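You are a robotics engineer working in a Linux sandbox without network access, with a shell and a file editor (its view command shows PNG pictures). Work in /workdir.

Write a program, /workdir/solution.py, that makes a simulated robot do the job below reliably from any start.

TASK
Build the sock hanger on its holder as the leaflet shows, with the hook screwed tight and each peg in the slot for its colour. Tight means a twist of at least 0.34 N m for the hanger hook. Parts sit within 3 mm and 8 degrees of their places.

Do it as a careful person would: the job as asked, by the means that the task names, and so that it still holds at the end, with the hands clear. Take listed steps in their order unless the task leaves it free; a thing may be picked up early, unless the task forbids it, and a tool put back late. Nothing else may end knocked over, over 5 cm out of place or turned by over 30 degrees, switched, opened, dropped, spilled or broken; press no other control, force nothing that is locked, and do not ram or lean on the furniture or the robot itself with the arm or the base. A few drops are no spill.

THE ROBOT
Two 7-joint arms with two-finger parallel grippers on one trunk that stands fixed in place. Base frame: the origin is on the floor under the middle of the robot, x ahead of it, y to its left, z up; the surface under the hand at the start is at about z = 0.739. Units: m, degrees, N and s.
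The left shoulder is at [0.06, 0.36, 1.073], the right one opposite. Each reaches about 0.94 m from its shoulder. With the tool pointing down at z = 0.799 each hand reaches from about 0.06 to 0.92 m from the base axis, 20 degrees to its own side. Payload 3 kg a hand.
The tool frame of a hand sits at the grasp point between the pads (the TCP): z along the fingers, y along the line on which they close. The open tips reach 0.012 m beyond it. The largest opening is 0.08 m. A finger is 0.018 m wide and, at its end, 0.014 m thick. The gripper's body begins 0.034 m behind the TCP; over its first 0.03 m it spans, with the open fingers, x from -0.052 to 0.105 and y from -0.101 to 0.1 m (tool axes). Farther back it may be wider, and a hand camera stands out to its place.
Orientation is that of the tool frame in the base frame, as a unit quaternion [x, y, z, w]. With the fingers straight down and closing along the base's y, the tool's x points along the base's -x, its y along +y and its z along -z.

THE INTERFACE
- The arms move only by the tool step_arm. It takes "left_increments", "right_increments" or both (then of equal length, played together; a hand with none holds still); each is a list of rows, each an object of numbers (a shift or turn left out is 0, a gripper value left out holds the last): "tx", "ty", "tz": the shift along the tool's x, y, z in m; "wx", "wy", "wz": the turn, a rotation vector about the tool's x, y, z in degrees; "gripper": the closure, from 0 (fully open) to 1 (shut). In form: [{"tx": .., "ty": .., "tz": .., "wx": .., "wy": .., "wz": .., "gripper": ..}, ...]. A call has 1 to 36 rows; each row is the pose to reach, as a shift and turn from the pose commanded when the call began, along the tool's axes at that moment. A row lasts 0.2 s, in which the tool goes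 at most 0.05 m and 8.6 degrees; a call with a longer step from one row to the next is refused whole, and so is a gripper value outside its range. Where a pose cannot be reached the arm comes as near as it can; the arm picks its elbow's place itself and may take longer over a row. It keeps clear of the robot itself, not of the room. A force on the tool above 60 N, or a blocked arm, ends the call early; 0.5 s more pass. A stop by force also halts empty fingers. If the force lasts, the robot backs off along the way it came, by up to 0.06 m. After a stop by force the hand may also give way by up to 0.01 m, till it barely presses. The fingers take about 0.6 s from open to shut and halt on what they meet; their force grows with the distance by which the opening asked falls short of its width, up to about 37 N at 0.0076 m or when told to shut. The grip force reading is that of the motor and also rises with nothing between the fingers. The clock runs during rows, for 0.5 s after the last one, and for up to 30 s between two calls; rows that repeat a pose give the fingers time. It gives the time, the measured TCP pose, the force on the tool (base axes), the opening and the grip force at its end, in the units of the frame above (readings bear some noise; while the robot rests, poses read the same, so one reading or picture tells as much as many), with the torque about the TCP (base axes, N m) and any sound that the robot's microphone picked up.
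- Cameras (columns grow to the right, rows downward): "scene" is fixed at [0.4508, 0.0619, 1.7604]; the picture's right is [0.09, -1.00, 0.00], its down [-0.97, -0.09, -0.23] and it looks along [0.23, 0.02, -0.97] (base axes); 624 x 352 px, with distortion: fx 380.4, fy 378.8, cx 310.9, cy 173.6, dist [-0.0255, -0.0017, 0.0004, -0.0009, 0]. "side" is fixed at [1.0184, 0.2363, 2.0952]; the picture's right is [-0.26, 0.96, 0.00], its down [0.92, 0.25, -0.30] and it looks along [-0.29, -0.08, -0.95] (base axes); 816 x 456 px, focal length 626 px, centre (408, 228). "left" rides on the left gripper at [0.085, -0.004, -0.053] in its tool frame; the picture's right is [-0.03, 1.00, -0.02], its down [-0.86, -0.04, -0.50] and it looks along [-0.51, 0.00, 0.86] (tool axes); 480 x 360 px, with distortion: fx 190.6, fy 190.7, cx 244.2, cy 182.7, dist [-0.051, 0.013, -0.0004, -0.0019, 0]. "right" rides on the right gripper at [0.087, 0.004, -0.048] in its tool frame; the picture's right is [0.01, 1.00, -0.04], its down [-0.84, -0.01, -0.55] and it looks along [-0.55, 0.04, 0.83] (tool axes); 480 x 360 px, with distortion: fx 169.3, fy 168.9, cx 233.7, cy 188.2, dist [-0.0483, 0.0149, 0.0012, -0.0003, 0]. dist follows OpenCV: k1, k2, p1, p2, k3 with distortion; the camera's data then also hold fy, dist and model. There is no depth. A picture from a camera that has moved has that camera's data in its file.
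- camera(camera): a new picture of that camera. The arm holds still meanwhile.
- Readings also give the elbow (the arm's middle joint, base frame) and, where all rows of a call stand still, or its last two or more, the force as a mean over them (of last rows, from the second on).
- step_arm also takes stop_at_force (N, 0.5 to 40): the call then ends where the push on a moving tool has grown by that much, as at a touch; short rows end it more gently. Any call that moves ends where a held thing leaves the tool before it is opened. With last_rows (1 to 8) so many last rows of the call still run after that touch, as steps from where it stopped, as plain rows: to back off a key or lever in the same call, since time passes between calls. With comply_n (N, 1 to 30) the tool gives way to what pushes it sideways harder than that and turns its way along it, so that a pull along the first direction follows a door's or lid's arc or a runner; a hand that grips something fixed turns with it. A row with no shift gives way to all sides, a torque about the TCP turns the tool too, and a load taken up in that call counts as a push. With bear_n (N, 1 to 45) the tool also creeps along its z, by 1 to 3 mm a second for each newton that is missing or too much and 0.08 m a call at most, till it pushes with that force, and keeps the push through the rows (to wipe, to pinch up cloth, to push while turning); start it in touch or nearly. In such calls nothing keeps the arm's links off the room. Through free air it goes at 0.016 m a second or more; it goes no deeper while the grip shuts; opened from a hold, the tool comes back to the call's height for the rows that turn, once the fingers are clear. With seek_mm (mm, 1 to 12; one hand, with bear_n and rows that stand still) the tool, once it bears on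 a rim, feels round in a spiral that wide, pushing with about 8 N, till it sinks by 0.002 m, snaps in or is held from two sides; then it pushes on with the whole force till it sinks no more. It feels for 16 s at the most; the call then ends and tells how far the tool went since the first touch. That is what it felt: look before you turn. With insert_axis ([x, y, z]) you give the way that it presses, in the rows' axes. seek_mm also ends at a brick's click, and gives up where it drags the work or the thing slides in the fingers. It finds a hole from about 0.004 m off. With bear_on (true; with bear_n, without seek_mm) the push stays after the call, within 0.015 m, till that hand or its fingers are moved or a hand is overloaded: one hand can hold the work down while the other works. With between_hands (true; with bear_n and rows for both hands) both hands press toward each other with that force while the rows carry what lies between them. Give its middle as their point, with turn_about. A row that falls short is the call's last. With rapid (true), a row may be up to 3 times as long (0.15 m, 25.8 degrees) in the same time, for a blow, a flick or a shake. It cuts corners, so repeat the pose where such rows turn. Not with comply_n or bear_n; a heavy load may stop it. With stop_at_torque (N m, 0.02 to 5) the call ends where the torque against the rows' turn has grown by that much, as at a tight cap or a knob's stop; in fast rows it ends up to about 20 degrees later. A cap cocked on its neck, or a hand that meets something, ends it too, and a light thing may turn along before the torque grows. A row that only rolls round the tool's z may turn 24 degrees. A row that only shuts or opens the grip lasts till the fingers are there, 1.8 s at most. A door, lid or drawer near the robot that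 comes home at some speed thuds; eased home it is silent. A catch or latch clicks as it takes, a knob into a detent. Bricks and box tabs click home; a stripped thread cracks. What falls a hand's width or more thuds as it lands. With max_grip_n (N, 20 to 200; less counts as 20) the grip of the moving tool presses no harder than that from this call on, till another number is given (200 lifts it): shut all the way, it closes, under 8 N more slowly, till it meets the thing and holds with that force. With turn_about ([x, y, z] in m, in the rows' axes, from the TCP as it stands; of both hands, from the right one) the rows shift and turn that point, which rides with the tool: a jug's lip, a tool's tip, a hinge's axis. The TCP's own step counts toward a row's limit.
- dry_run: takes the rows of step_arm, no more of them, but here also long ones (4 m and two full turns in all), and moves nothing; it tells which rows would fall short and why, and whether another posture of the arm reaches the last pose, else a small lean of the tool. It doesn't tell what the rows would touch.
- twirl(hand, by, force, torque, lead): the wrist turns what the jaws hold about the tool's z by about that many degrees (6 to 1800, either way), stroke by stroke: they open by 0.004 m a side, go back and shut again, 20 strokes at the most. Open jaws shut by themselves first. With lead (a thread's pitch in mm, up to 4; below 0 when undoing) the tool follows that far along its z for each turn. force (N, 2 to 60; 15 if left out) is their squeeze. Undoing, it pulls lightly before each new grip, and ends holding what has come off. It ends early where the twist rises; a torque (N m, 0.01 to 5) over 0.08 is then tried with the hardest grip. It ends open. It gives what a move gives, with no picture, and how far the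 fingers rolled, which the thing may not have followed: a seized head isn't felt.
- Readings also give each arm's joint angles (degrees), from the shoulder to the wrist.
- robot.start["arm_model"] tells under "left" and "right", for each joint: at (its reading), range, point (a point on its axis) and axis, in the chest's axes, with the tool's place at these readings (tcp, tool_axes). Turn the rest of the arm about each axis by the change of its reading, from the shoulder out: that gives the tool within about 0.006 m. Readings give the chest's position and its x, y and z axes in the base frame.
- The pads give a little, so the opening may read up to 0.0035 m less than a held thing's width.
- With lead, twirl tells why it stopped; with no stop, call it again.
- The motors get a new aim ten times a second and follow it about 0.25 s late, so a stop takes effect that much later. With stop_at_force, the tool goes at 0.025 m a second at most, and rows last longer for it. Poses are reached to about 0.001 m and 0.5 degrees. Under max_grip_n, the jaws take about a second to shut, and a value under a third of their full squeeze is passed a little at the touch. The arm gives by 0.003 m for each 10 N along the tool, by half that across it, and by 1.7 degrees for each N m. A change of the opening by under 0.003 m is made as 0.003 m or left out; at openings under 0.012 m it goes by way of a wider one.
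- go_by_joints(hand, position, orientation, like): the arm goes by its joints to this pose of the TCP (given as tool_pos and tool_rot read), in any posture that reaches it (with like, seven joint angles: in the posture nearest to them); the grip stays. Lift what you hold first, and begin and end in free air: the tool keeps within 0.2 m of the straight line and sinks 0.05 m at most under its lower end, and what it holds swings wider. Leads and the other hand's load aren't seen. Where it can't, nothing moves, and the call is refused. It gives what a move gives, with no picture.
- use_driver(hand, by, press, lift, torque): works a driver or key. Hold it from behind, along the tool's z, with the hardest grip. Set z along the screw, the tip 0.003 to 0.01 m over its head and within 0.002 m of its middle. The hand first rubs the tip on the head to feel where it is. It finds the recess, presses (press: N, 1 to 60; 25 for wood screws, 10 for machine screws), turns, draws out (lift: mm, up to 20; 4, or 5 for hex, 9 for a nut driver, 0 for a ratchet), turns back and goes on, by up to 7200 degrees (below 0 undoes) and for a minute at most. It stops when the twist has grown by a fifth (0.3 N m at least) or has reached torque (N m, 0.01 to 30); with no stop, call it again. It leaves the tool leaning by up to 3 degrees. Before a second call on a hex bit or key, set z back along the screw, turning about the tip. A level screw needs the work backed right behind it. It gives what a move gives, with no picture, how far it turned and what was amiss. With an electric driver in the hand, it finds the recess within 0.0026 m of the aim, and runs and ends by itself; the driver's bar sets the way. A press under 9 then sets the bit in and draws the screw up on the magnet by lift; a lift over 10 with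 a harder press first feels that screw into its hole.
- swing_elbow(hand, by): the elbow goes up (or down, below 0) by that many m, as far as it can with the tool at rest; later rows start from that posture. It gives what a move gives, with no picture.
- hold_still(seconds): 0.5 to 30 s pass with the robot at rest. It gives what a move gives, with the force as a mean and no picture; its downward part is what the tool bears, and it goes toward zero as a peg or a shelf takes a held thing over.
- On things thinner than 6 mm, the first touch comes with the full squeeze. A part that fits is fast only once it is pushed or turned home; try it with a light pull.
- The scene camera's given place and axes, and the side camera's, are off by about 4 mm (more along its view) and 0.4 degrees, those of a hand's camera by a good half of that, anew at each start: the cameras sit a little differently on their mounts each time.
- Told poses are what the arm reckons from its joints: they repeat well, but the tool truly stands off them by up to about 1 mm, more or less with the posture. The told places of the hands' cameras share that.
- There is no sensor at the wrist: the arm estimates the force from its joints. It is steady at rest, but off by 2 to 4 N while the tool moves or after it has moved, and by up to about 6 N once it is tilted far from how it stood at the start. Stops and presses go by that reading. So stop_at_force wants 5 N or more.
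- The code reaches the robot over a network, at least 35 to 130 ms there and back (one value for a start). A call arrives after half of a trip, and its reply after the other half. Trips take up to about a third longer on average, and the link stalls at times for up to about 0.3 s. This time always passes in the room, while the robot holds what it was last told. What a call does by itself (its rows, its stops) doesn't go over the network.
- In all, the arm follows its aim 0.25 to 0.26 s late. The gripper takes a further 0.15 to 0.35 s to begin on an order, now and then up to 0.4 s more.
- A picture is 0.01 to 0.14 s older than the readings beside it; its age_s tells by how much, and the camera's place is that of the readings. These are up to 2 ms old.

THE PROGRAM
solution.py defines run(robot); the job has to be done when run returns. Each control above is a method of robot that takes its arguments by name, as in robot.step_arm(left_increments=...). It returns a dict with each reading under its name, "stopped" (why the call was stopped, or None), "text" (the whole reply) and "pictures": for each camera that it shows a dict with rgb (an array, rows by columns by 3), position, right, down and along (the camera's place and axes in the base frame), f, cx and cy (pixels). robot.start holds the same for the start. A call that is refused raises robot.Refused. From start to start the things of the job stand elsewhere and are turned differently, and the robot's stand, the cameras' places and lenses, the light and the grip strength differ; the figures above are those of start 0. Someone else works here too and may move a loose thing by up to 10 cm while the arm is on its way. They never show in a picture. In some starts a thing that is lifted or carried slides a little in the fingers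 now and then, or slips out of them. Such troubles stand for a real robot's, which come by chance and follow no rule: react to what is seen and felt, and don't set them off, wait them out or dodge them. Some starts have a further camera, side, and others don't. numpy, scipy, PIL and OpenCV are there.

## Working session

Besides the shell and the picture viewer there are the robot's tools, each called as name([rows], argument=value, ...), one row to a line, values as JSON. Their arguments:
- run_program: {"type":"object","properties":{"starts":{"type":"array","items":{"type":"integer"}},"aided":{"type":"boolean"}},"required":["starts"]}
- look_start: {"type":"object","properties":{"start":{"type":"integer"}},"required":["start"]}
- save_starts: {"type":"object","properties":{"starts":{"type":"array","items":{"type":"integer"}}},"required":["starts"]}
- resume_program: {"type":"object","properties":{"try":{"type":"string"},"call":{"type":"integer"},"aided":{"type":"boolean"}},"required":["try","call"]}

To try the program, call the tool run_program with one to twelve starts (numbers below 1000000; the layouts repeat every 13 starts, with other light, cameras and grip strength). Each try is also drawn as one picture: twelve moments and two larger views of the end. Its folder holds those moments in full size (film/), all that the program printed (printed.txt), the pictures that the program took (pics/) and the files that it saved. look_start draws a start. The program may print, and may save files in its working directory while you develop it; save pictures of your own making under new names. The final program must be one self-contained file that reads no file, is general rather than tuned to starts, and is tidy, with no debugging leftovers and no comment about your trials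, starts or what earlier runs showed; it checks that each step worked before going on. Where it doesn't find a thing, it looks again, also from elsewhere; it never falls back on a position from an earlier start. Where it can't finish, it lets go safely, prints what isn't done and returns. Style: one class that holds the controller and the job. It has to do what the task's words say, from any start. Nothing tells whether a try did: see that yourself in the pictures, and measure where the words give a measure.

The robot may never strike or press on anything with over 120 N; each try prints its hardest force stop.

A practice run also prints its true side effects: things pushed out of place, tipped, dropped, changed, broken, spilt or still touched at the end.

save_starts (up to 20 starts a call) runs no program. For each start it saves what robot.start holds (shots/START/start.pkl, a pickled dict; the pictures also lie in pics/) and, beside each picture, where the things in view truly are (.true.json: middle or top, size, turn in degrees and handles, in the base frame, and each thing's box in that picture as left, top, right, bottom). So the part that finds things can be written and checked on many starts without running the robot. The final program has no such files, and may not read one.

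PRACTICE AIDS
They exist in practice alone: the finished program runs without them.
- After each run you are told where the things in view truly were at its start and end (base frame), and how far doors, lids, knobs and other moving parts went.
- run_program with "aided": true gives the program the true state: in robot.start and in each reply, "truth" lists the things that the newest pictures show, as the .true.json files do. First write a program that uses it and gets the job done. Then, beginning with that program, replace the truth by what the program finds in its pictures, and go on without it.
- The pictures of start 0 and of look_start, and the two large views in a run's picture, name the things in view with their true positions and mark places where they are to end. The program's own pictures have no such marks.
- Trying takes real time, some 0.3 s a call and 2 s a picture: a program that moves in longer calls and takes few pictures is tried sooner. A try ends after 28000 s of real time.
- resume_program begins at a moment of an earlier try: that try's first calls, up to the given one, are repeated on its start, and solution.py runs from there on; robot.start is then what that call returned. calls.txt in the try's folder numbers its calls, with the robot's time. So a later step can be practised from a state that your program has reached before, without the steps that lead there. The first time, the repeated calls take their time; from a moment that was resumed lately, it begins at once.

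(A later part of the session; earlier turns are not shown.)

```bash
cd /workdir && head -c 28000 src/p6_job.py
```

```text
# ------------------------------------------------------------------------------ the job

class HangerBuilder:
    """Drives the arms and builds the hanger."""

    def __init__(self, robot):
        self.robot = robot
        self.reading = robot.start
        self.mounts = {hand: np.eye(4) for hand in HANDS}
        self.balances = {hand: np.ones(3) for hand in HANDS}
        self.table, self.scale = TABLE_HEIGHT, 1.0
        self.holder = self.leaflet = self.ground = None
        self.parts, self.seats, self.failed_moves = [], [], []
        self.load = None
        self.aims = {hand: self.tool(hand) for hand in HANDS}

    # Moving

    def tool(self, hand):
        pose = shift(self.reading[hand + "_tool_pos"])
        pose[:3, :3] = Rotation.from_quat(self.reading[hand + "_tool_rot"]).as_matrix()
        return pose

    def opening(self, hand):
        return self.reading[hand + "_grip_width"]

    def play(self, hand, poses, opening=None, **options):
        """Runs the tool through the poses; tells whether nothing stopped it."""
        for first in range(0, len(poses), 20):
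            some = poses[first:first + 20]
            rows = rows_for(self.aims[hand], some)
            if opening is not None:
                rows = [{**row, "gripper": float(np.clip(1 - opening / FULL_OPENING, 0, 1))} for row in rows]
            self.reading = self.robot.step_arm(**{hand + "_increments": rows}, **options)
            if self.load and self.load.hand == hand:
                self.load.part.pose = self.tool(hand) @ self.load.in_tool
            followed = "stop_at_force" in options or "bear_n" not in options and self.arrived(hand, some[-1])
            if self.reading["stopped"] or not followed:
                self.aims[hand] = self.tool(hand)
                return False
            self.aims[hand] = blend(some[-1], self.tool(hand), 0 if "stop_at_force" in options else 0.3)
        return True

    def go(self, hand, target, step=0.04, **options):
        return self.play(hand, route(hand, self.aims[hand], target, step), **options)

    def grip(self, hand, opening):
        return self.play(hand, [self.aims[hand]], opening)

    def hover(self, hand, pose, height):
        """A pose at least that far over another, where the hand may open wide."""
        heights = self.surroundings()[-1]
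        return shift(max(height, lift_needed(hand, pose[None], FULL_OPENING, heights)[0] + 5 * MM) * Z) @ pose

    def height_over(self, hand, target):
        return self.tool(hand)[2, 3] - target[2, 3]

    def push(self, hand):
        return self.reading[hand + "_ft_force"][2]

    def press(self, hand, target, force):
        """Lowers the tool until it bottoms, with about that force at most; tells whether it reached the target."""
        def room():
            return float(np.clip(force - self.push(hand), 7, min(force, 40)))

        free = self.height_over(hand, target) < 4 * MM or self.go(hand, shift(4 * MM * Z) @ target, 5 * MM, stop_at_force=room())
        for _ in range(3):
            if free and self.height_over(hand, target) > MM:
                deeper = shift(-(self.height_over(hand, target) + 6 * MM) * Z) @ self.aims[hand]
                free = self.go(hand, deeper, 2 * MM, stop_at_force=room())
        self.relax(hand)
        return self.height_over(hand, target) < 2.5 * MM

    def relax(self, hand):
        """Takes the push off a tool that bears on something, and leaves it where it is."""
        if self.push(hand) > 5:
            self.go(hand, shift(-MM * Z) @ self.tool(hand))

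    def feel_in(self, hand, width=4):
        """Feels round for the hole on whose rim the load bears."""
        down = -self.aims[hand][2, :3]
        self.play(hand, [self.aims[hand]] * 3, bear_n=10, seek_mm=width, insert_axis=down.tolist())
        self.aims[hand] = shift(-GIVE_PER_NEWTON * self.push(hand) * Z) @ self.tool(hand)
        self.relax(hand)

    def work_in(self, hand, target, force):
        """Presses the tool down to the target, feeling for the way where it catches; tells whether it got there."""
        if self.press(hand, target, force):
            return True
        if self.load and not self.holding():
            return False
        self.feel_in(hand)
        return self.press(hand, shift((self.tool(hand) - target)[:3, 3] * (1, 1, 0)) @ target, max(force, 15))

    def others(self, *parts):
        return [other for other in self.parts if all(other is not part for part in parts)]

    def surroundings(self, *but):
        return relief(self.others(*but), self.table, self.scale)

    def path_to(self, hand, target):
        """Poses that lead to the target over everything that is in the way."""
        start, load = self.aims[hand], self.load if self.load and self.load.hand == hand else None
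        heights = self.surroundings(load and load.part)[-1]
        line = np.array([start] + route(hand, start, target, 0.015))
        lifts = np.max([lift_needed(hand, line, opening, heights) for opening in (0.01, 0.045, FULL_OPENING)], 0)
        if load:
            points = apply(load.in_tool, self.scale * part_points(load.part.kind))
            lifts = np.maximum(lifts, depth_in(heights, placed(line, points)).max(1))
        level = (line[:, 2, 3] + lifts).max() + 0.025 if len(line) > 3 else 0
        corners = [start] + [shift(max(level - pose[2, 3], 0) * Z) @ pose for pose in (start, target)] + [target]
        legs = [route(hand, a, b) + [b] for a, b in zip(corners, corners[1:]) if not np.allclose(a, b)]
        return sum(legs, [])[:-1] or [target]

    def arrived(self, hand, target):
        distance, angle = gap(self.tool(hand), target)
        return distance < 5 * MM and angle < 3

    def is_parked(self, hand):
        return np.linalg.norm(self.tool(hand)[:3, 3] - PARKED * (1, SIDES[hand], 1)) < 0.03

    def park(self, hand):
        if not self.is_parked(hand):
            self.play(hand, self.path_to(hand, pointing_down(PARKED * (1, SIDES[hand], 1))))

    def straighten(self, hand):
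        """Gives an arm its plain posture again if its elbow has wandered far to the side."""
        if abs(self.reading[hand + "_joint angles"][2]) > 55:
            self.park(hand)
            pose = {name: list(self.reading[hand + key]) for name, key in (("position", "_tool_pos"), ("orientation", "_tool_rot"))}
            with suppress(self.robot.Refused):
                self.reading = self.robot.go_by_joints(hand=hand, like=PARKED_JOINTS, **pose)
                self.aims[hand] = self.tool(hand)

    def travel(self, hand, target, opening=None):
        """Takes a hand to a pose in free air, with the other hand out of the way; an empty one feels its way down."""
        self.park(HANDS[hand == "left"])
        if self.load is None:
            self.straighten(hand)
        descent = 0 if self.load else max(self.table + CLEAR_HEIGHT - target[2, 3], 0)
        over = shift(descent * Z) @ target
        if not self.play(hand, self.path_to(hand, over), opening) and not self.reading["stopped"]:
            self.play(hand, self.path_to(hand, over), opening)
        if descent and self.arrived(hand, over):
            self.go(hand, target, 5 * MM, stop_at_force=12)
        return self.arrived(hand, target)

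    # Looking

    def look(self, hand):
        picture = self.robot.camera(camera=hand)["pictures"][hand]
        return make_view(picture, hand, self.tool(hand), self.opening(hand), self.mounts[hand], self.balances[hand])

    def look_at(self, point, distance, yaw=0.0, pitch=0.0, hands=HANDS):
        """A picture of a point from about that distance, with the tool turned about so."""
        options = np.array(list(product(range(-40, 41, 20), (-10, 0, 10, 20, 30), (20, 30, 40), (1, 1.25, 1.6, 2, 2.6))))
        tools = np.array([pointing_down(point, yaw + more, lean)
                          @ shift(-CAMERA_IN_TOOL - times * distance * turn(Y, -angle)[:3, 2])
                          for more, lean, angle, times in options])
        prices = np.abs(options - (0, pitch, 30, 1)) @ (1 / 20, 1 / 10, 1 / 20, 6)
        maps = self.surroundings()
        costs = np.array([prices + pose_costs(hand, shift(-0.02 * Z) @ tools, FULL_OPENING, maps)
                          + 2 * self.is_parked(hand) for hand in hands])
        number, best = np.unravel_index(costs.argmin(), costs.shape)
        if np.isfinite(costs.min()):
            self.travel(hands[number], tools[best], FULL_OPENING)
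        return self.look(hands[number])

    def overview(self, attempt):
        """Pictures of the whole table, from somewhat other places at each attempt."""
        views = []
        for hand, x, y in OVERVIEW:
            place = (x, y, 1.05) + 0.05 * np.sin(2 * attempt) * (X + Y)
            self.travel(hand, pointing_down(place, 0, -10), FULL_OPENING)
            views.append(self.look(hand))
        return views

    def survey(self):
        """Finds the holder, calibrates the hand cameras on it and finds all other things."""
        views = []
        for attempt in range(3):
            views += self.overview(attempt)
            for hand in HANDS:
                self.balances[hand][:] = white_balance([view.rgb for view in views if view.hand == hand])
            if self.holder is None:
                views += self.calibrate(views)
            if self.holder is not None:
                self.parts = [self.holder] + find_racks(views, self.table, self.scale)
                self.leaflet = find_leaflet(views, self.table, self.scale, self.parts)
                pegs = [part for part in self.parts if part.kind == "peg"]
                tops = [colour_at(views, apply(peg.pose, MM * SIZE.head_height * Z)) for peg in pegs]
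                if self.leaflet is not None and sum(top is not None for top in tops) == 12:
                    break
        else:
            raise RuntimeError("the holder, the racks or the leaflet can't be found")
        for peg, colour in zip(pegs, share_out_colours(tops)):
            peg.colour = colour
        self.parts.append(self.leaflet)
        missing = []
        for kinds, colour in ((["hub", "hook"], "teal"), (["arm"] * 4, "white")):
            for part in find_loose(kinds, colour, views, self.table, self.scale, self.parts):
                self.parts.append(part)
                kinds.remove(part.kind)
            missing += [new_part(kind, self.holder.pose, colour) for kind in kinds]
        self.ground = table_top(self.parts, self.holder.pose[:3, 3], self.scale)
        for part in missing:
            self.search(part)

    def calibrate(self, views):
        """Measures the holder, the kit's scale and the cameras' mounts from close by."""
        found = fit_holder(holder_guesses(views), views)
        if found.share < 0.45:
            return []
        pose = found.holder.pose
        leaflet = find_leaflet(views, pose[2, 3], found.scale, [found.holder])
        self.parts = [part for part in (found.holder, leaflet) if part is not None]
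        close = [self.look_at(apply(pose, 0.04 * Z), distance, SIDES[hand] * yaw, pitch, [hand]) for hand in HANDS
                 for distance, yaw, pitch in ((0.21, 45, 0), (0.21, 0, 20), (0.19, -45, 0), (0.21, -120, 0))]
        found = fit_holder([shift(lift * MM * Z) @ pose for lift in (-7, 0, 7)], views + close)
        if found.share > 0.55:
            self.holder, self.scale, self.table = found.holder, found.scale, found.holder.pose[2, 3]
            for hand in HANDS:
                self.mounts[hand][:] = found.mounts[hand]
        return close

    def read_leaflet(self):
        for yaw in (0, 25, -25):
            order = read_plan(self.look_at(apply(self.leaflet.pose, PLAN_VIEW), 0.2, yaw, 15), self.leaflet)
            if order is not None:
                return order
        raise RuntimeError("the leaflet's colours can't be read")

    def lay_out(self, colours):
        """The seats of all parts, grouped in the leaflet's steps."""
        s, size = SIZE, self.scale * MM

        def seat(kind, colour, name, on, place, depth, yaw=0):
            return new_place(turn(Z, yaw) @ shift(size * place), on, size * depth, kind=kind, colour=colour, name=name)

        holder = new_place(self.holder.pose, part=self.holder)
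        hub = seat("hub", "teal", "hub", holder, (s.socket_top - s.hub_bottom) * Z, s.hub_bottom)
        arm_place = (s.hub_hole_at - s.tenon_at) * X + s.arm_seat * Z
        arms = [seat("arm", "white", f"arm {n + 1}", hub, arm_place, s.hub_top - s.arm_seat, 90 * n) for n in range(4)]
        hook_height = s.arm_seat + s.arm_top
        hook = seat("hook", "teal", "hook", hub, hook_height * Z, s.stud_top - hook_height)
        pegs = [[seat("peg", colour, f"{colour} peg of {arm.name}", arm,
                      (s.slot_first + slot * s.slot_pitch) * X + s.arm_top * Z, s.peg_length) for arm in arms]
                for slot, colour in enumerate(colours)]
        return [[hub], arms, [hook], *pegs]

    def with_pegs(self, part):
        """A part together with the pegs that hang in it."""
        return [part] + [peg for peg in self.parts if peg.carrier is part]

    def refit(self, body, views, freedom, guesses=None, pivot=None):
        """Fits parts anew from guessed poses of the first one; tells whether the pictures show them."""
        trials = [[new_part(part.kind, guess @ inverse(body[0].pose) @ part.pose) for part in body]
                  for guess in guesses or [body[0].pose]]
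        results = [fit(trial, views, self.scale, freedom, (6, 4, 3, 2, 2), self.others(*body),
                       None if pivot is None else shift(apply(trial[0].pose, pivot))) for trial in trials]
        shares = [result.share * (result.count >= 12) for result in results]
        if max(shares) > 0.55:
            for part, found in zip(body, trials[np.argmax(shares)]):
                part.pose = found.pose
        return max(shares) > 0.55

    def follow(self, place, views):
        """Measures anew a part that sits in its place, within the play that it has there."""
        part, tenon = place.part, self.scale * MM * SIZE.tenon_at * X
        if part.kind == "rack":
            return self.refit(self.with_pegs(part), views, (2, 2, 0, 0, 0, 1.5))
        if part.kind != "arm":
            turns = [pose_of(place) @ turn(Z, angle) for angle in (0, -2, 2)]
            return self.refit([part], views, (0.5, 0.5, 0, 0, 0, 1.5), turns)
        swings = [pose_of(place) @ shift(tenon) @ turn(Z, angle) @ shift(-tenon) for angle in range(-9, 10, 3)]
        return self.refit(self.with_pegs(part), views, (1.5, 1.5, 0, 0, 0, 2), [part.pose] + swings, tenon)

    def shows_colour(self, part, views):
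        if part.kind == "peg" and part.pose[2, 2] > 0.9:
            rgb = colour_at(views, apply(part.pose, MM * SIZE.head_height * Z))
            return rgb is not None and nearest_colour(rgb) == part.colour
        matches = [evidence(view, part.colour, self.table, self.scale, self.others(part)) for view in views]
        score, area = silhouette_score(part, views, matches, self.scale)
        return score > 0.2 * area

    def confirm(self, part, views):
        """Tells whether a loose part still is about where it was, and measures it anew."""
        if part.carrier is not None:
            shown = self.refit(self.with_pegs(part.carrier), views, (3, 3, 0, 0, 0, 2))
        else:
            lean = 0 if is_upright(part) else 1
            guesses = look_alikes(part) if abs(part.pose[2, 2]) > 0.7 else None
            shown = self.refit([part], views, (4, 4, lean / 5, lean, lean, 4), guesses)
        in_shade = part.kind == "arm" and abs(part.pose[2, 0]) > 0.9
        return shown and (in_shade or self.shows_colour(part, views))

    def search(self, part):
        """Looks for a part that isn't where it was thought to be: first around there, then all over the table."""
        rack, near, tried = part.carrier, np.r_[part.pose[:2, 3], self.table], []
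        self.parts = self.others(part) if rack is None else self.parts
        views = [self.look_at(near, 0.3, yaw) for yaw in (-70, 70)]
        if rack is not None and rack.kind == "rack":
            if refind_rack(self.with_pegs(rack), views, self.table, self.scale, self.parts) and self.confirm(part, views):
                return True
        self.parts, part.carrier = self.others(part), None
        for attempt in range(3):
            views += self.overview(attempt - 1) if attempt else []
            ground = cv2.dilate(self.ground, np.ones((61 + 70 * attempt,) * 2))
            places = colour_spots(part.colour, views, near, ground, self.scale, self.parts)
            for place in [place for place in places if all(np.linalg.norm(place - other) > 0.04 for other in tried)][:3]:
                close = [self.look_at(place, 0.16, yaw) for yaw in (-110, 0, 110)]
                part.pose = find_tumbled(part, close, place, self.table, self.scale, self.parts)
                if part.pose is not None:
                    self.take_note(part, close[-1])
                    return True
                views += close
                tried += [place] if attempt else []
        return False

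    def take_note(self, part, view):
        """Adds a part that was found again; a peg may have dropped into a slot, and its own slot is as good as any."""
        empty = [seat for seat in self.seats if seat.kind == "peg" and seat.part is None]
        for slot in self.rack_slots() + empty if part.kind == "peg" and part.pose[2, 2] > 0.95 else ():
            *aside, height = (inverse(pose_of(slot)) @ part.pose)[:3, 3]
            if np.linalg.norm(aside) < 8 * MM and -5 * MM < height < 50 * MM:
                part.pose, part.carrier = shift(max(height, 0) * Z) @ pose_of(slot), slot.on.part
                self.parts.append(part)
                if slot.colour == part.colour and self.sits(part, slot, view):
                    slot.part = part
                elif slot.colour is not None and height < 15 * MM:
                    raise RuntimeError(f"a {part.colour} peg is stuck halfway in a slot")
                return
        self.parts.append(part)

    # Planning

    def rack_slots(self):
        """The empty slots of the racks."""
        slots = [new_place(local, new_place(rack.pose, part=rack), self.scale * MM * SIZE.peg_length, colour=None)
                 for rack in self.parts if rack.kind == "rack" for local in rack_places(np.eye(4), self.scale)]
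        return [slot for slot in slots if all(gap(pose_of(slot), other.pose)[0] > 0.015 for other in self.parts)]

    def stations(self, part, maps):
        """Places where a part can be put down to be taken anew, each with a way round for it."""
        places = []
        if part.kind != "peg" or part.pose[2, 2] < 0.9:
            spots = map(new_place, free_spots(part, maps, self.ground, self.holder.pose[:3, 3], self.scale))
            places += [(spot, way) for spot in spots for way in ways_down(part, spot.local, self.scale)]
        if part.kind == "peg":
            places += product(self.rack_slots(), ways_in("peg"))
        return places

    def way_out(self, part, others):
        """The shift that gets a part out from under the others, or None."""
        if part.carrier is not None:
            return 0 * Z
        roofs, walls = (relief([other for other in others if other.kind not in kinds], self.table, self.scale)[0]
                        for kinds in (["holder"], ["hub", "arm", "hook"]))
        return way_free(part, self.scale, roofs, walls, self.holder.pose[:3, 3])

    def taking_costs(self, part, grips, *more):
        """Costs by hand and grip of taking a part from among the others, and more."""
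        others = self.others(part) + list(more)
        way = self.way_out(part, others)
        if way is None:
            return np.full((len(HANDS), len(grips.poses)), np.inf)
        poses = [shift(share * way) @ part.pose for share in np.linspace(0, 1, 5 if way.any() else 1)]
        costs = holding_costs(poses, grips, relief(others, self.table, self.scale)).max(0) + REGRIP_COST * way.any()
        for failed in self.failed_moves:
            if failed.part is part:
                costs[HANDS.index(failed.hand)] += [3 * (gap(grip, failed.grip)[1] < 8) for grip in grips.poses]
        return costs

    def plan(self, part, seats, aside=False):
        """For each seat, the part's next move on its cheapest way there.

        With aside, that move ends on a spot that will stay clear of the hanger.
        """
        grips, maps = firm_grips(part.kind, self.scale), self.surroundings(part)
        start = self.taking_costs(part, grips)
        ends = [[(seat, way) for way in ways_in(part.kind)] for seat in seats]
        goals = [ending_costs(ways, grips, maps) + fitting_costs(part.kind, ways, grips) for ways in ends]
        moves = [cheapest_move(part, grips, ways, start + costs + (np.inf if aside else 0)) for ways, costs in zip(ends, goals)]
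        if max(move.cost for move in moves) < 2 * REGRIP_COST:
            return moves
        if aside:
            maps = relief(self.others(part) + [stand_in(seat) for seat in self.seats[:5]], self.table, self.scale)
        stops = self.stations(part, maps)
        stop_costs = ending_costs(stops, grips, maps)
        onward = np.array([onward_costs(costs, stops, stop_costs) for costs in goals])[..., None, None]
        moves = [cheapest_move(part, grips, stops, start + stop_costs + rest, move) for move, rest in zip(moves, onward)]
        if min(move.cost for move in moves) < ROUGH_COST or part.carrier is not None:
            return moves
        grips = rough_grips(part, self.scale)
        best = np.argsort(self.taking_costs(part, grips).min(0))[:60]
        grips = grip_set(*(values[best] for values in vars(grips).values()))
        totals = self.taking_costs(part, grips) + ending_costs(stops, grips, maps) + ROUGH_COST / 2
        totals[[place.on is not None or tilt_between(place.local @ way, part.pose) > 3 for place, way in stops]] = np.inf
        return [cheapest_move(part, grips, stops, totals + rest.clip(0, ROUGH_COST), move) for move, rest in zip(moves, onward)]

    def hemmed_in_by(self, seat, loose):
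        """The loose parts that will be hard to take once a seat is filled."""
        near = [part for part in loose if seat.kind in ("hub", "arm") and part.kind in ("arm", "hook")
                and gap(part.pose, pose_of(seat))[0] < 0.28]
        return [part for part, grips in ((part, firm_grips(part.kind, self.scale)) for part in near)
                if self.taking_costs(part, grips, stand_in(seat)).min() >= self.taking_costs(part, grips).min() + 5]

    def next_move(self, seats):
        """The move to make for a step's empty seats, with the loose parts shared out among them, or None."""
        loose = self.others(*(seat.part for seat in self.seats))
        wanted = [part for part in loose if (part.kind, part.colour) == (seats[0].kind, seats[0].colour)]
        in_the_way = [self.hemmed_in_by(seat, loose) for seat in seats]
        options = [self.plan(part, seats) for part in wanted]
        costs = np.reshape([[min(move.cost, 1000) for move in row] for row in options], (-1, len(seats)))
        allowed = [(i, j) for i, j in np.argwhere(costs < 1000) if all(part is wanted[i] for part in in_the_way[j])]
        shared_out = [pair for pair in zip(*linear_sum_assignment(costs)) if pair in allowed and costs[pair] < ROUGH_COST / 2]
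        if allowed:
            i, j = max(shared_out, key=costs.item) if shared_out else min(allowed, key=costs.item)
            return options[i][j]
        moves = [move for part in loose if any(part is other for other in sum(in_the_way, [])) for move in
                 self.plan(part, [seat for seat in self.seats if seat.kind == part.kind and seat.part is None], aside=True)]
        moves = [move for move in moves if np.isfinite(move.cost)] or [options[i][j] for i, j in np.argwhere(costs < 1000)]
        return min(moves, key=lambda move: move.cost, default=None)

    # Handling parts

    def holding(self):
        return self.opening(self.load.hand) > 2.5 * MM

    def reach_for(self, hand, target, opening):
        """Brings the open fingers down round a part; tells whether nothing was in their way."""
        self.grip(hand, opening)
        if self.go(hand, shift(0.04 * Z) @ target, 0.02):
            self.go(hand, target, 5 * MM, stop_at_force=9)
        return gap(self.tool(hand), target)[0] < 3 * MM

    def pick(self, move):
        """Takes the part; gives None if it has to be planned for anew, else whether it is held."""
        hand, part = move.hand, move.part
        above = self.hover(hand, part.pose @ move.grip, 0.06)
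        if self.travel(hand, above, FULL_OPENING) and not self.confirm(part, [self.look(hand)]):
            if not self.confirm(part, [self.look_at(middle_of(part, self.scale), 0.2, yaw) for yaw in (-45, 45)]):
                self.search(part)
                return None
            self.travel(hand, above, FULL_OPENING)
        if not self.arrived(hand, above):
            return False
        target, way = part.pose @ move.grip, self.way_out(part, self.others(part))
        cost = pose_costs(hand, target[None], move.opening, self.surroundings(part))[0]
        if way is None or np.isinf(cost) or gap(above, target)[1] > 20:
            return None
        if self.reach_for(hand, target, move.opening):
            self.grip(hand, 0.0)
            self.load = Record(move=move, part=part, hand=hand, in_tool=inverse(move.grip), way_out=way)
            if self.holding() and (move.rough or abs(self.opening(hand) - move.width) < 3.5 * MM):
                return True
        self.let_go(move)
        return False

    def lift_out(self, move):
        hand, part = move.hand, move.part
        if self.load.way_out.any():
            self.go(hand, shift(DRAG_HEIGHT * Z) @ self.aims[hand], 5 * MM, stop_at_force=6)
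            self.go(hand, shift(self.load.way_out) @ self.aims[hand], 5 * MM, stop_at_force=10)
        self.go(hand, shift((0.025 if part.carrier is None else 0.085) * Z) @ self.aims[hand], 0.012)
        part.carrier = None

    def aim(self, move):
        """Brings the load over its place by a picture that shows both; gives the tool's end pose, or None."""
        hand, part, place = move.hand, move.part, move.place
        above = shift((0.03 if place.on is None else place.depth + 8 * MM) * Z)
        target = pose_of(place) @ move.way @ inverse(self.load.in_tool)
        for _ in range(3):
            if not (self.holding() and self.travel(hand, above @ target) and self.holding()):
                return None
            if place.on is None:
                return target
            view = self.look(hand)
            self.load.in_tool = measure_held(part, view, self.scale, self.others(part))
            self.follow(place.on, [view])
            before, target = target, pose_of(place) @ move.way @ inverse(self.load.in_tool)
            distance, angle = gap(before, target)
            if distance < 4 * MM and angle < 3:
                break
            nearly_in = shift((3 * MM + place.depth / 6) * Z) @ target
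            if np.isinf(pose_costs(hand, nearly_in[None], move.opening, self.surroundings(part))[0]):
                return None
        self.play(hand, route(hand, self.aims[hand], above @ target, 5 * MM) + [above @ target])
        return target if self.holding() else None

    def insert_peg(self, move, target):
        """Lowers a peg into a slot. Once in, it stays: drawing it out of the push fit would lift the hanger."""
        hand, in_rack = move.hand, move.place.on.part.kind == "rack"
        entry, rim = (shift((height - move.way[2, 3]) * Z) @ target for height in (PUSH_FIT_LENGTH, move.place.depth))
        if not self.go(hand, entry, 5 * MM, stop_at_force=7) and self.holding():
            # An arm is too narrow to feel round on its top.
            if in_rack or self.height_over(hand, rim) < -0.012:
                sel
```

```bash
cd /workdir && tail -c +28001 src/p6_job.py
```

```text
f.feel_in(hand, 8 if in_rack else 3)
        entered = self.height_over(hand, rim) < -0.02
        if entered and self.holding():
            self.press(hand, target, 7 if in_rack else PUSH_FIT_FORCE)
        return entered

    def insert(self, move, target):
        """Lowers the load into its place, feeling for the way where it catches; tells whether it went in."""
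        hand, place = move.hand, move.place
        if place.on is None:
            self.press(hand, target, 7)
            return self.holding()
        if move.part.kind == "peg":
            return self.insert_peg(move, target)
        if move.part.kind == "hook":
            target = shift((place.depth - MM) * Z) @ target
        return self.work_in(hand, target, 7) and self.holding()

    def deliver(self, move):
        """Puts the load in its place, aiming anew each time that it misses; tells whether it is in."""
        for _ in range(3):
            target = self.aim(move)
            if target is None:
                return False
            if self.insert(move, target):
                return True
            self.go(move.hand, shift((move.place.depth + 8 * MM) * Z) @ self.aims[move.hand], 0.012)
        return False

    def put_aside(self, move):
        """Changes a move so that it puts the load down to be taken anew, and does so; tells whether it is down."""
        maps = self.surroundings(move.part)
        stops = self.stations(move.part, maps)
        tools = np.reshape([pose_of(place) @ way @ inverse(self.load.in_tool) for place, way in stops], (-1, 4, 4))
        costs = pose_costs(move.hand, shift(3 * MM * Z) @ tools, move.opening, maps)
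        while self.holding() and np.isfinite(costs).any():
            best = costs.argmin()
            move.place, move.way = stops[best]
            if self.deliver(move):
                return True
            costs[np.linalg.norm((tools - tools[best])[:, :3, 3], axis=1) < 0.04] = np.inf
        return False

    def let_go(self, move):
        self.load = None
        if self.opening(move.hand) < move.opening - 2 * MM:
            self.grip(move.hand, max(move.opening, self.opening(move.hand) + 8 * MM))
        self.go(move.hand, self.hover(move.hand, self.aims[move.hand], 0.045), 0.015)

    def twist(self, hand):
        return self.reading[hand + "_wrist_torque"][2]

    def tighten(self, hand, idle_twist):
        """Turns the held hook on by single degrees; tells whether the twist rose to tight."""
        for _ in range(25):
            self.play(hand, [self.aims[hand] @ turn(Z, 1.0)])
            twists = [self.twist(hand) - idle_twist]
            while len(twists) < 3 and np.mean(twists) > TIGHT_TWIST - 0.1:
                self.play(hand, [self.aims[hand]])
                twists.append(self.twist(hand) - idle_twist)
            if len(twists) == 3 and np.mean(twists) > TIGHT_TWIST:
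                return True
        return False

    def screw(self, move):
        """Runs the hook down the stud in half turns, letting go of its ring to go back; tells whether it is tight."""
        hand, hook, idle_twists = move.hand, move.part, [self.twist(move.hand)]
        pose = shift([*pose_of(move.place)[:2, 3], hook.pose[2, 3]]) @ turn(Z, heading(hook.pose[:3, 0]))
        grip = inverse(pose) @ self.aims[hand]
        for stroke in range(22):
            by = max(SIDES[hand] * posture(hand, pose @ grip).roll + 100, 10)
            turns = [pose @ turn(Z, -angle) @ shift(-self.scale * THREAD_LEAD * angle / 360 * Z)
                     for angle in np.linspace(0, by, int(by / 8) + 2)]
            if self.play(hand, [shift(-MM * Z) @ turned @ grip for turned in turns], stop_at_torque=0.3):
                idle_twists.append(self.twist(hand))
            elif self.holding() and self.tighten(hand, np.median(idle_twists)):
                return True
            pose = shift(turns[-1][:3, 3]) @ turn(Z, heading(hook.pose[:3, 0]))
            grip = max((move.grip, move.grip @ turn(Z, 180)), key=lambda g: SIDES[hand] * posture(hand, pose @ g).roll)
            load, self.load, hook.pose = self.load, None, pose
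            self.grip(hand, 0.06)
            self.go(hand, pose @ grip)
            if stroke % 3 == 1 and self.refit([hook], [self.look(hand)], (0.3, 0.3, 3, 0, 0, 5)):
                pose = shift([*pose[:2, 3], hook.pose[2, 3]]) @ turn(Z, heading(pose[:3, 0]))
                self.go(hand, pose @ grip)
            self.grip(hand, 0.0)
            self.load, load.in_tool = load, inverse(grip)
            if not self.holding():
                break
        return False

    def height_in_place(self, part, place, view):
        """How far over its place a picture shows the part, or None if it isn't there."""
        self.follow(place.on, [view])
        wanted = pose_of(place)
        if part.kind == "hook":
            wanted = shift(wanted[:3, 3]) @ turn(Z, heading(part.pose[:3, 0]))
        guesses = [shift(z * MM * Z) @ wanted for z in range(0, 30 if part.kind == "peg" else 1, 4)]
        freedom = {"arm": (2, 2, 2, 0.3, 0.3, 3), "peg": (0.2, 0.2, 2, 0, 0, 0)}.get(part.kind, (0.2, 0.2, 2, 0, 0, 3))
        if not (self.refit([part], [view], freedom, guesses) and self.shows_colour(part, [view]) and is_upright(part)):
            return None
        return part.pose[2, 3] - wanted[2, 3]

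    def push_home(self, peg, place):
        """Presses on the middle of a peg's head with the tips of the shut fingers."""
        top = apply(pose_of(place), self.scale * MM * SIZE.head_height * Z)
        tools = np.array([pointing_down(top, yaw, pitch) @ shift(-TIP_EDGE * (np.sign(pitch), 1, 1))
                          for yaw, pitch in product(range(0, 360, 10), (0, -15, 15))])
        maps = self.surroundings(peg)
        costs = np.array([pose_costs(hand, tools, 0.0, maps) + self.is_parked(hand) for hand in HANDS])
        number, best = np.unravel_index(costs.argmin(), costs.shape)
        hand, target = HANDS[number], tools[best]
        if np.isfinite(costs.min()) and self.travel(hand, self.hover(hand, target, 0.045), 0.0):
            self.work_in(hand, target, PUSH_FIT_FORCE)
            self.go(hand, self.hover(hand, target, 0.045), 0.015)

    def sits(self, part, place, view):
        """Tells whether the part is in its place, looking again if in doubt; a peg that stands proud is pushed home."""
        for yaw in (0, 60, -60, None):
            height = self.height_in_place(part, place, view)
            if height is not None and abs(height) < (1.8 if part.kind == "peg" else 2.5) * MM:
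                part.pose = levelled(shift(-height * Z) @ part.pose)
                return True
            if yaw is None:
                return False
            if place.on.part.kind == "arm" and (height is not None or yaw and self.follow(place.on, [view])):
                self.push_home(part, place)
            view = self.look_at(pose_of(place)[:3, 3], 0.16, yaw)

    def carry_out(self, move):
        """Takes a part to its place, and sees that it is there or else where it went; tells whether all went to plan."""
        hand, part = move.hand, move.part
        picked = self.pick(move)
        if not picked:
            self.failed_moves += [move] if picked is False else []
            return False
        done = part.kind == "hook" and move.place.on is not None and gap(part.pose, pose_of(move.place))[0] < 0.016
        if not done:
            self.lift_out(move)
            done = self.deliver(move)
        if not done and self.grip(hand, 0.0) and self.holding():
            self.failed_moves.append(move)
            done = self.put_aside(move)
        place = move.place
        if done and part.kind == "hook" and place.on is not None:
            done = self.screw(move)
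        self.let_go(move)
        if done and place.on is None and not move.rough:
            part.pose = pose_of(place)
        elif done and place.on is not None and self.sits(part, place, self.look(hand)):
            place.part = part
            part.carrier = place.on.part if part.kind == "peg" else None
        else:
            self.search(part)
            return False
        return True

    def inspect(self):
        """Sees that the hub and the arms are still in their seats, and looks for those that aren't."""
        hub, doubtful = self.seats[0], [seat for seat in self.seats[:5] if seat.part is not None]
        for yaw in (0, 50, -50) if doubtful else ():
            view = self.look_at(apply(self.holder.pose, 0.08 * Z), 0.22, yaw, -10)
            self.follow(hub.on, [view])
            shown = [seat for seat in doubtful if self.follow(seat, [view])]
            doubtful = [seat for seat in doubtful if not any(seat is other or seat is hub for other in shown)]
            if not doubtful:
                return
        if self.seats[5].part is not None:
            raise RuntimeError("the hanger has come off its holder")
        lost = [seat.part for seat in doubtful]
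        self.parts = self.others(*lost)
        for seat, part in zip(doubtful, lost):
            seat.part = None
            self.search(part)

    def square_up(self):
        """Lines the hub and the arms up with the holder; they all have some play. Tells whether they are square."""
        hub, *arms = self.seats[:5]
        for attempt in range(9):
            turns = np.abs([heading((inverse(pose_of(hub) @ arm.local) @ arm.part.pose)[:3, 0]) for arm in arms])
            if attempt == 8 or attempt and turns.max() < 0.8 + 0.08 * attempt:
                return turns.max() < 2
            self.swing(arms[turns.argmax()])
            self.inspect()

    def swing(self, seat):
        """Leads an arm by one of its pegs to both of the hub's stops and back, which centres it in the hub."""
        centre, grips, moves = pose_of(seat.on), firm_grips("peg", self.scale), []
        motions = [centre @ turn(Z, angle) @ seat.local @ inverse(seat.part.pose) for angle in (SOCKET_PLAY, -SOCKET_PLAY, 0)]
        for peg in self.with_pegs(seat.part)[1:]:
            costs = holding_costs([peg.pose] + [motion @ peg.pose for motion in motions], grips, self.surroundings(peg)).max(0)
            costs += [[self.is_parked(hand) - 200 * gap(peg.pose, centre)[0]] for hand in HANDS]
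            moves.append(cheapest_move(peg, grips, [(seat, np.eye(4))], costs[None]))
        move = min(moves, key=lambda move: move.cost)
        if np.isinf(move.cost):
            return
        hand, target = move.hand, move.part.pose @ move.grip
        if self.travel(hand, self.hover(hand, target, 0.05), move.opening):
            if self.reach_for(hand, target, move.opening):
                self.grip(hand, 0.0)
                for motion in motions:
                    self.go(hand, motion @ target, 3 * MM, stop_at_force=10)
            self.let_go(move)

    # The job

    def advance(self, step):
        """Makes one move toward filling the seats of a step of the leaflet."""
        kind, colour, empty = step[0].kind, step[0].colour, [seat for seat in step if seat.part is None]
        move = self.next_move(empty)
        if move is None:
            known = sum((part.kind, part.colour) == (kind, colour) for part in self.parts)
            if known == len(step) or not self.search(new_part(kind, self.holder.pose, colour)):
                raise RuntimeError(f"no {colour} {kind} can be brought to its seat")
        elif not self.carry_out(move) or all(seat.part is not None for seat in step):
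            self.inspect()

    def build(self):
        self.survey()
        steps = self.lay_out(self.read_leaflet())
        self.seats = sum(steps, [])
        for _ in range(MOST_MOVES):
            open_steps = [step for step in steps if any(seat.part is None for seat in step)]
            if not open_steps:
                break
            self.advance(open_steps[0])
        else:
            raise RuntimeError("too many moves went wrong")
        if not self.square_up():
            raise RuntimeError("the arms don't line up with the holder")

    def work(self):
        """Builds the hanger as far as that can be done, and ends with the hands empty and clear."""
        try:
            self.build()
        except (RuntimeError, self.robot.Refused) as trouble:
            empty = ", ".join(seat.name for seat in self.seats if seat.part is None) if self.seats else "all"
            print(f"The hanger isn't finished: {trouble}. Parts not in place: {empty or 'none'}.")
            if self.load is not None:
                self.put_aside(self.load.move)
                self.let_go(self.load.move)
        for hand in HANDS:
            self.park(hand)


def run(robot):
    HangerBuilder(robot).work()
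```

```bash
cd /workdir && cat src/p5_plan.py
```

```text
# ----------------------------------------------------------------- reach and clearance

def posture(hand, tools):
    """Roughly how an arm with its elbow up stands for each of the tool poses."""
    axes, shoulder = tools[..., :3, :3], SHOULDER * (1, SIDES[hand], 1)
    flange = tools[..., :3, 3] - WRIST_BACK * axes[..., 2]
    home = unit((shoulder - flange) * (1, 1, 0))
    offset = unit(np.einsum("...i,...ij->...j", home, axes) * (1, 1, 0))
    wrist = flange + WRIST_OFFSET * np.einsum("...ij,...j->...i", axes, offset)
    stretch = np.linalg.norm(shoulder - wrist, axis=-1)
    corner = np.arccos(np.clip((FOREARM ** 2 + stretch ** 2 - UPPER_ARM ** 2) / (2 * FOREARM * stretch), -1, 1))
    rise = np.arcsin((shoulder - wrist)[..., 2] / stretch)
    slope = np.arctan2(-axes[..., 2, 2], -(home * axes[..., 2]).sum(-1))
    roll = SIDES[hand] * np.degrees(np.arctan2(offset[..., 1], offset[..., 0]))
    return Record(shoulder=shoulder, wrist=wrist, stretch=stretch, roll=wrapped(roll - ROLL_MIDDLE),
                  bend=np.degrees(slope - corner - rise) - 12,
                  sideways=np.degrees(np.arcsin(np.abs(np.cross(home, axes[..., 2])[..., 2]).clip(0, 1))))


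def strain(hand, tools):
    """How awkward tool poses are for an arm; infinite where it can't take them."""
    arm = posture(hand, tools)
    lean = np.degrees(np.arccos(-tools[..., 2, 2].clip(-1, 1)))
    roll_left = ROLL_RANGE - np.abs(arm.roll) - 0.4 * arm.sideways
    cost = lean / 15 + 4 * ramp(arm.stretch, 0.685, 0.717) + ramp(roll_left, 90, 0) + 2 * ramp(arm.bend, 5, -30)
    return np.where((arm.stretch < 0.717) & (roll_left > 8) & (arm.bend > -30), cost, np.inf)


def route(hand, start, end, step=0.04, turn_step=8.0):
    """Tool poses from start to end along a line, turning the way round that the wrist can."""
    lean = angle_between(start[:3, 2], end[:3, 2])
    axis = unit(np.cross(Z, end[:3, 2] @ start[:3, :3]))
    twist = heading((inverse(start @ turn(axis, lean)) @ end)[:3, 0])
    expected = SIDES[hand] * (posture(hand, start).roll - posture(hand, end).roll)
    twist = expected + wrapped(twist - expected)
    way = end[:3, 3] - start[:3, 3]
    count = int(max(np.linalg.norm(way) / step, np.hypot(lean, twist) / turn_step)) + 1
    return [shift(t * way) @ start @ turn(axis, t * lean) @ turn(Z, t * twist)
            for t in np.arange(1, count + 1) / count]


def rows_for(origin, poses):
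    """The rows for step_arm; their rotation vectors run on beyond half a turn."""
    rows, last = [], np.zeros(3)
    for pose in poses:
        step = inverse(origin) @ pose
        vector = rotation_of(step)
        last = min((vector, vector - 360 * unit(vector)), key=lambda v: np.linalg.norm(v - last))
        rows.append(dict(zip(("tx", "ty", "tz", "wx", "wy", "wz"), np.r_[step[:3, 3], last].tolist())))
    return rows


def surface_points(boxes, spacing):
    points = []
    for low, high in boxes:
        steps = [np.linspace(a, b, int((b - a) / spacing) + 2) for a, b in zip(low, high)]
        grid = np.array(list(product(*steps)))
        points.append(grid[((grid == low) | (grid == high)).any(1)])
    return np.vstack(points)


@lru_cache(maxsize=None)
def hand_points():
    """Points on a shut hand in its tool frame, how they move as it opens, and the room to keep under them."""
    fingers = surface_points(finger_boxes(0.01 * MM), 7 * MM)
    body = np.vstack([surface_points(MM * np.array(HAND_FRONT), 10 * MM),
                      surface_points(MM * np.array(HAND_BACK), 25 * MM)])
    points, counts = np.vstack([fingers, body]), (len(fingers), len(body))
    return points, np.sign(points[:, 1]) * np.repeat((0.5, 0), counts), MM * np.repeat((0.5, 5), counts)


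@lru_cache(maxsize=None)
def part_points(kind):
    shape = model(kind)
    return np.vstack([shape.corners, shape.points[::3]])


def cells_of(points):
    return (points[..., :2] - AREA[0]) / MM


def relief(parts, table, scale):
    """Height maps of the table with the parts on it, which are widened by each of the margins."""
    heights = np.full(np.int32(cells_of(AREA[1])), table, np.float32)
    pieces = [piece for part in parts for piece in np.split(
        apply(part.pose, scale * model(part.kind).corners), model(part.kind).piece_ends)]
    for piece in sorted(pieces, key=lambda piece: piece[:, 2].max()):
        hull = cv2.convexHull(np.int32(16 * cells_of(piece)[:, ::-1]))
        cv2.fillConvexPoly(heights, hull, piece[:, 2].max(), shift=4)
    maps = []
    for more in np.diff([0, *MARGIN_COSTS]):
        heights = cv2.dilate(heights, cv2.getStructuringElement(cv2.MORPH_ELLIPSE, (2 * int(more) + 1,) * 2))
        maps.append(heights)
    return np.array(maps)


def depth_in(heights, points):
    """How far points lie under a height map, or under each of several."""
    cells = np.int32(cells_of(points) + 0.5).clip(0, np.array(heights.shape[-2:]) - 1)
    return heights[..., cells[..., 0], cells[..., 1]] - points[..., 2]


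def placed(poses, points):
    return points @ poses[:, :3, :3].transpose(0, 2, 1) + poses[:, None, :3, 3]


def lift_needed(hand, tools, openings, heights):
    """How far each tool pose has to go up for hand and forearm to clear a height map."""
    points, spread, room = hand_points()
    points = placed(tools, points) + spread[:, None] * np.reshape(openings, (-1, 1, 1)) * tools[:, None, :3, 1]
    arm = posture(hand, tools)
    disc = 0.035 * np.array(list(product(range(-2, 3), range(-2, 3), [-2])))
    forearm = [(arm.wrist + back * unit(arm.shoulder - arm.wrist))[:, None] + disc for back in (0.0, 0.13)]
    return np.maximum((depth_in(heights, points) + room).max(-1), depth_in(heights, np.hstack(forearm)).max(-1))


def pose_costs(hand, tools, openings, maps):
    """The strain of tool poses plus a price for little room; infinite where they can't be taken."""
    costs, openings = np.full(len(tools), np.inf), np.broadcast_to(openings, len(tools))
    level = (np.abs(tools[:, 2, 1]) < 0.38) & (tools[:, 2, 2] < -0.2)
    costs[level] = np.maximum(strain(hand, tools[level]), strain(hand, shift(0.08 * Z) @ tools[level]))
    possible = np.flatnonzero(np.isfinite(costs))
    for first in range(0, len(possible), 40):
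        some = possible[first:first + 40]
        touching = lift_needed(hand, tools[some], openings[some], maps) > 0
        costs[some] += np.where(touching.T, list(MARGIN_COSTS.values()), 0).max(1)
    return costs + 10 * np.abs(tools[:, 2, 1])


def way_free(part, scale, roofs, walls, centre):
    """The shift, away from the centre if it can be, that brings a part out from under other things, or None."""
    points = apply(part.pose, scale * part_points(part.kind)) + DRAG_HEIGHT * Z
    outward = heading(points.mean(0) - centre)
    for length, angle in sorted(product(range(0, 150, 10), range(-120, 121, 15)), key=lambda way: way[0] + abs(way[1]) / 2):
        way = length * MM * turn(Z, outward + angle)[:3, 0]
        if depth_in(roofs, points + way).max() < 0:
            blocked = [np.sum(depth_in(walls, points + share * way) > 0) for share in np.linspace(0, 1, 20)]
            if max(blocked) == blocked[0]:
                return way + 4 * MM * unit(way)
    return None


# -------------------------------------------------------------------------------- grips

def faces_of(kind):
    """The sides from which a part can be taken, in mm.

    Each has a frame (z outward, y along the closing line), its height in that frame, the part's width,
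    the slack of the open fingers, the places along x and the depths for the pads, and the tool's pitches.
    """
    s, wide = SIZE, range(-60, 61, 15)
    if kind == "hub":
        half = (s.hub_top - s.hub_bottom) / 2
        return [(turn(Z, yaw) @ shift((s.hub_top - half) * Z) @ turn(Y, side), s.hub / 2 if side % 180 else half,
                 s.hub, 16, (0,) if side % 180 else (0, -14, 14), (14, 8), wide)
                for yaw, side in product(range(0, 360, 90), repeat=2) if yaw < 180]
    if kind == "arm":
        across = s.arm_top - s.arm_bottom, s.arm_width
        return [(shift((s.arm_top - across[0] / 2) * Z - 20 * X) @ turn(X, 90 * side), across[side % 2] / 2,
                 across[1 - side % 2], 15, (-15, 20, 55) if side else range(-15, 76, 15), (13, 7.5),
                 wide if side else range(-60, 61, 10)) for side in range(4)]
    if kind == "hook":
        ring = shift(s.ring_at * Z)
        return ([(ring @ turn(Y, angle), s.ring, s.wire, 19, (0,), (13,), (-30, 0, 30)) for angle in range(-105, 121, 15)]
                + [(ring @ turn(Z, yaw) @ turn(Y, 90), s.wire / 2, 2 * s.ring + s.wire, 16, (0,), (13, 10, 8),
                    range(-40, 41, 5)) for yaw in (90, 270)])
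    heads = [shift(s.head_height / 2 * Z) @ turn(Z, yaw) for yaw in range(0, 360, 15)]
    return ([(head, s.head_height / 2, s.head - 1, 9, (0,), (9.3,), range(-40, 41, 10)) for head in heads[:12]]
            + [(head @ turn(Y, 90), s.head / 2, s.head - 1, 12, (0,), (16.5,), range(-60, 61, 5)) for head in heads])


def grip_set(poses, widths, openings, prices):
    return Record(poses=np.array(poses), widths=np.array(widths), openings=np.array(openings), prices=np.array(prices))


@lru_cache(maxsize=None)
def firm_grips(kind, scale):
    """The grips in which a part lies flat between the pads: tool poses in its frame, widths, openings and prices."""
    options, points = [], scale * part_points(kind)
    for frame, top, width, slack, places, depths, pitches in faces_of(kind):
        boxes = np.vstack([finger_boxes(MM * (scale * width + 3)), grown(MM * np.array(HAND_FRONT + HAND_BACK), 3 * MM)])
        for x, depth, yaw, pitch in product(places, depths, (0, 180), pitches):
            grip = scaled(frame, scale * MM) @ dipped(pointing_down(MM * (scale * (x * X + top * Z) - depth * Z), yaw, pitch))
            local = apply(inverse(grip), points)[:, None]
            if not ((local > boxes[:, 0]) & (local < boxes[:, 1])).all(-1).any():
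                options.append((grip, scale * MM * width, MM * (scale * width + slack), abs(x) / 20 + (depth < depths[0])))
    return grip_set(*zip(*options))


def rough_grips(part, scale):
    """Grips that only get some of a part between the fingers, enough to bring it to a free spot; no width is known."""
    options, lowest = [], lowest_of(part, scale)
    heights = relief([part], lowest - 0.1, scale)[1]
    leans = np.array([dipped(pointing_down(0 * Z, yaw, pitch) @ turn(X, roll))
                      for yaw, pitch, roll in product(range(0, 360, 15), range(-60, 61, 15), (0, -15, 15))])
    for point, opening in product(apply(part.pose, scale * MM * np.array(SPINE[part.kind])), (0.024, 0.044, 0.076)):
        tools = shift([*point[:2], max(point[2] - 7 * MM, lowest + MM)]) @ leans
        fingers = placed(tools, surface_points(finger_boxes(opening), 7 * MM))
        options += [(inverse(part.pose) @ tool, np.nan, opening, 50 * opening + 30 * gap(tool, part.pose)[0])
                    for tool in tools[depth_in(heights, fingers).max(1) < 0]]
    return grip_set(*zip(*options))


def dipped(tool):
    """The pose in which the lowest corner of the pads is as high as the given tool point."""
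    return shift(MM * (np.abs(tool[2, :3]) @ (9, 20, 12)) * Z) @ tool


def ways_in(kind):
    """The poses, in the frame of its place, in which a part may be let go; a peg may stand proud at first."""
    count = 12 if kind == "hook" else SYMMETRY[kind]
    heights = (0, 9 * MM, 14 * MM, PUSH_FIT_LENGTH) if kind == "peg" else (0,)
    return [shift(height * Z) @ turn(Z, 360 * n / count) for height in heights for n in range(count)]


def free_spots(part, maps, ground, centre, scale):
    """Poses on free spots of the table round the centre in which a part can be put down on its way."""
    room = cv2.distanceTransform(ground & (maps[0] < centre[2] + MM), cv2.DIST_L2, 3)
    spots = level_grid(centre[2], 0.01).reshape(-1, 3)
    merits = depth_in(room, spots * (1, 1, 0)).clip(0, 100) - 120 * np.linalg.norm(spots - centre, axis=1)
    poses, points, resting = [], scale * part_points(part.kind), ways_to_rest(part, scale)
    for hand in HANDS * 3:
        in_reach = np.linalg.norm((spots - SHOULDER * (1, SIDES[hand], 1))[:, :2], axis=1) < 0.73
        best = spots[np.where(in_reach, merits, -np.inf).argmax()]
        poses += [shift(best) @ turn(Z, yaw) @ pose for yaw, pose in product(range(0, 360, 30), resting)]
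        merits[np.linalg.norm(spots - best, axis=1) < 0.1] = -np.inf
    return [pose for pose in poses if depth_in(room, apply(pose, points) * (1, 1, 0)).min() > 15]


def ways_to_rest(part, scale):
    """Poses over the origin in which to put a part down: about as it lies, upright, and on the way to upright."""
    poses = [scaled(pose, scale) for pose in rests(part.kind)]
    nearest = min((twin for pose in poses for twin in twins(part.kind, pose)), key=lambda pose: tilt_between(pose, part.pose))
    if part.kind == "peg" or nearest[2, 2] > 0.999:
        return [nearest]
    return [nearest] + [pose for pose in poses if pose[2, 2] > 0.7 or part.kind != "hook" and abs(pose[2, 0]) > 0.999]


def ways_down(part, rest, scale):
    """The poses, in the frame of a resting pose, from which a part tips into it when let go."""
    corners, ups, ways = scale * model(part.kind).corners, [rest[2, :3]], []
    if 3 < tilt_between(rest, part.pose) < tilt_between(ways_to_rest(part, scale)[0], part.pose) + 1:
        ups.append(part.pose[2, :3])
    if part.kind == "hook" and rest[2, 2] > 0.999:
        ups += [apply(turn(Z, yaw) @ turn(Y, 30), Z) for yaw in range(0, 360, 90)]
    for up in ups:
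        pivot = corners[np.argmin(corners @ up)]
        tilt = turn(unit(np.cross(up, ups[0])), angle_between(up, ups[0]))
        ways.append(shift(pivot + np.min((corners - pivot) @ ups[0]) * ups[0]) @ tilt @ shift(-pivot))
    return ways


def lowest_of(part, scale):
    return apply(part.pose, scale * model(part.kind).corners)[:, 2].min()


def holding_costs(poses, grips, maps):
    """Costs by pose of the part, hand and grip."""
    return np.reshape([[pose_costs(hand, pose @ grips.poses, grips.openings, maps) + grips.prices / 2 for hand in HANDS]
                       for pose in poses], (-1, len(HANDS), len(grips.poses)))


def ending_costs(ends, grips, maps):
    """Holding costs for pairs of a place and a way in, plus a price for letting go short of the place."""
    costs = holding_costs([pose_of(place) @ way for place, way in ends], grips, maps)
    return costs + np.reshape([300 * np.linalg.norm(way[:3, 3]) for _, way in ends], (-1, 1, 1))


def fitting_costs(kind, ends, grips):
    """Pegs are best held from above and across their slot; the hook along its axis, for a long first stroke."""
    if kind != "hook":
        off_axis = np.linalg.norm(grips.poses[:, :2, 3], axis=1) > MM
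        return (kind == "peg") * (3 * REGRIP_COST * off_axis + 1.5 * np.abs(grips.poses[:, 0, 1]))
    tools = np.reshape([pose_of(place) @ way for place, way in ends], (-1, 1, 4, 4)) @ grips.poses
    costs = np.stack([np.abs(SIDES[hand] * posture(hand, tools).roll - 90) / 40 for hand in HANDS], 1)
    return np.where((grips.poses[:, 2, 2] < -0.999) & (np.abs(grips.poses[:, 0, 3]) < MM), costs, np.inf)


def new_place(local, on=None, depth=0.0, part=None, **names):
    """Where a part goes: it sinks in by depth, at the pose local of the part that fills the place it is on."""
    return Record(local=local, on=on, depth=depth, part=part, **names)


def pose_of(place):
    if place.on is None:
        return place.local
    return (pose_of(place.on) if place.on.part is None else place.on.part.pose) @ place.local


def stand_in(seat):
    return new_part(seat.kind, pose_of(seat))


def onward_costs(goal_costs, stops, stop_costs):
    """For each stop, what the cheapest chain of moves from there to a goal costs."""
    first = {}
    taking = stop_costs[[first.setdefault(id(place), number) for number, (place, _) in enumerate(stops)]]
    onward = np.full(len(stops), np.inf)
    for _ in range(4):
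        ends = np.vstack([goal_costs, stop_costs + onward[:, None, None]])
        onward = (taking + ends.min(0)).min((1, 2)) + REGRIP_COST
    return onward


def cheapest_move(part, grips, ends, costs, rival=Record(cost=np.inf)):
    """The move with the least of the costs by end, hand and grip, unless the rival is as cheap."""
    if costs.min(initial=np.inf) >= rival.cost:
        return rival
    end, hand, grip = np.unravel_index(costs.argmin(), costs.shape)
    return Record(cost=costs.min(), part=part, hand=HANDS[hand], grip=grips.poses[grip], width=grips.widths[grip],
                  opening=grips.openings[grip], rough=np.isnan(grips.widths[grip]), place=ends[end][0], way=ends[end][1])
```

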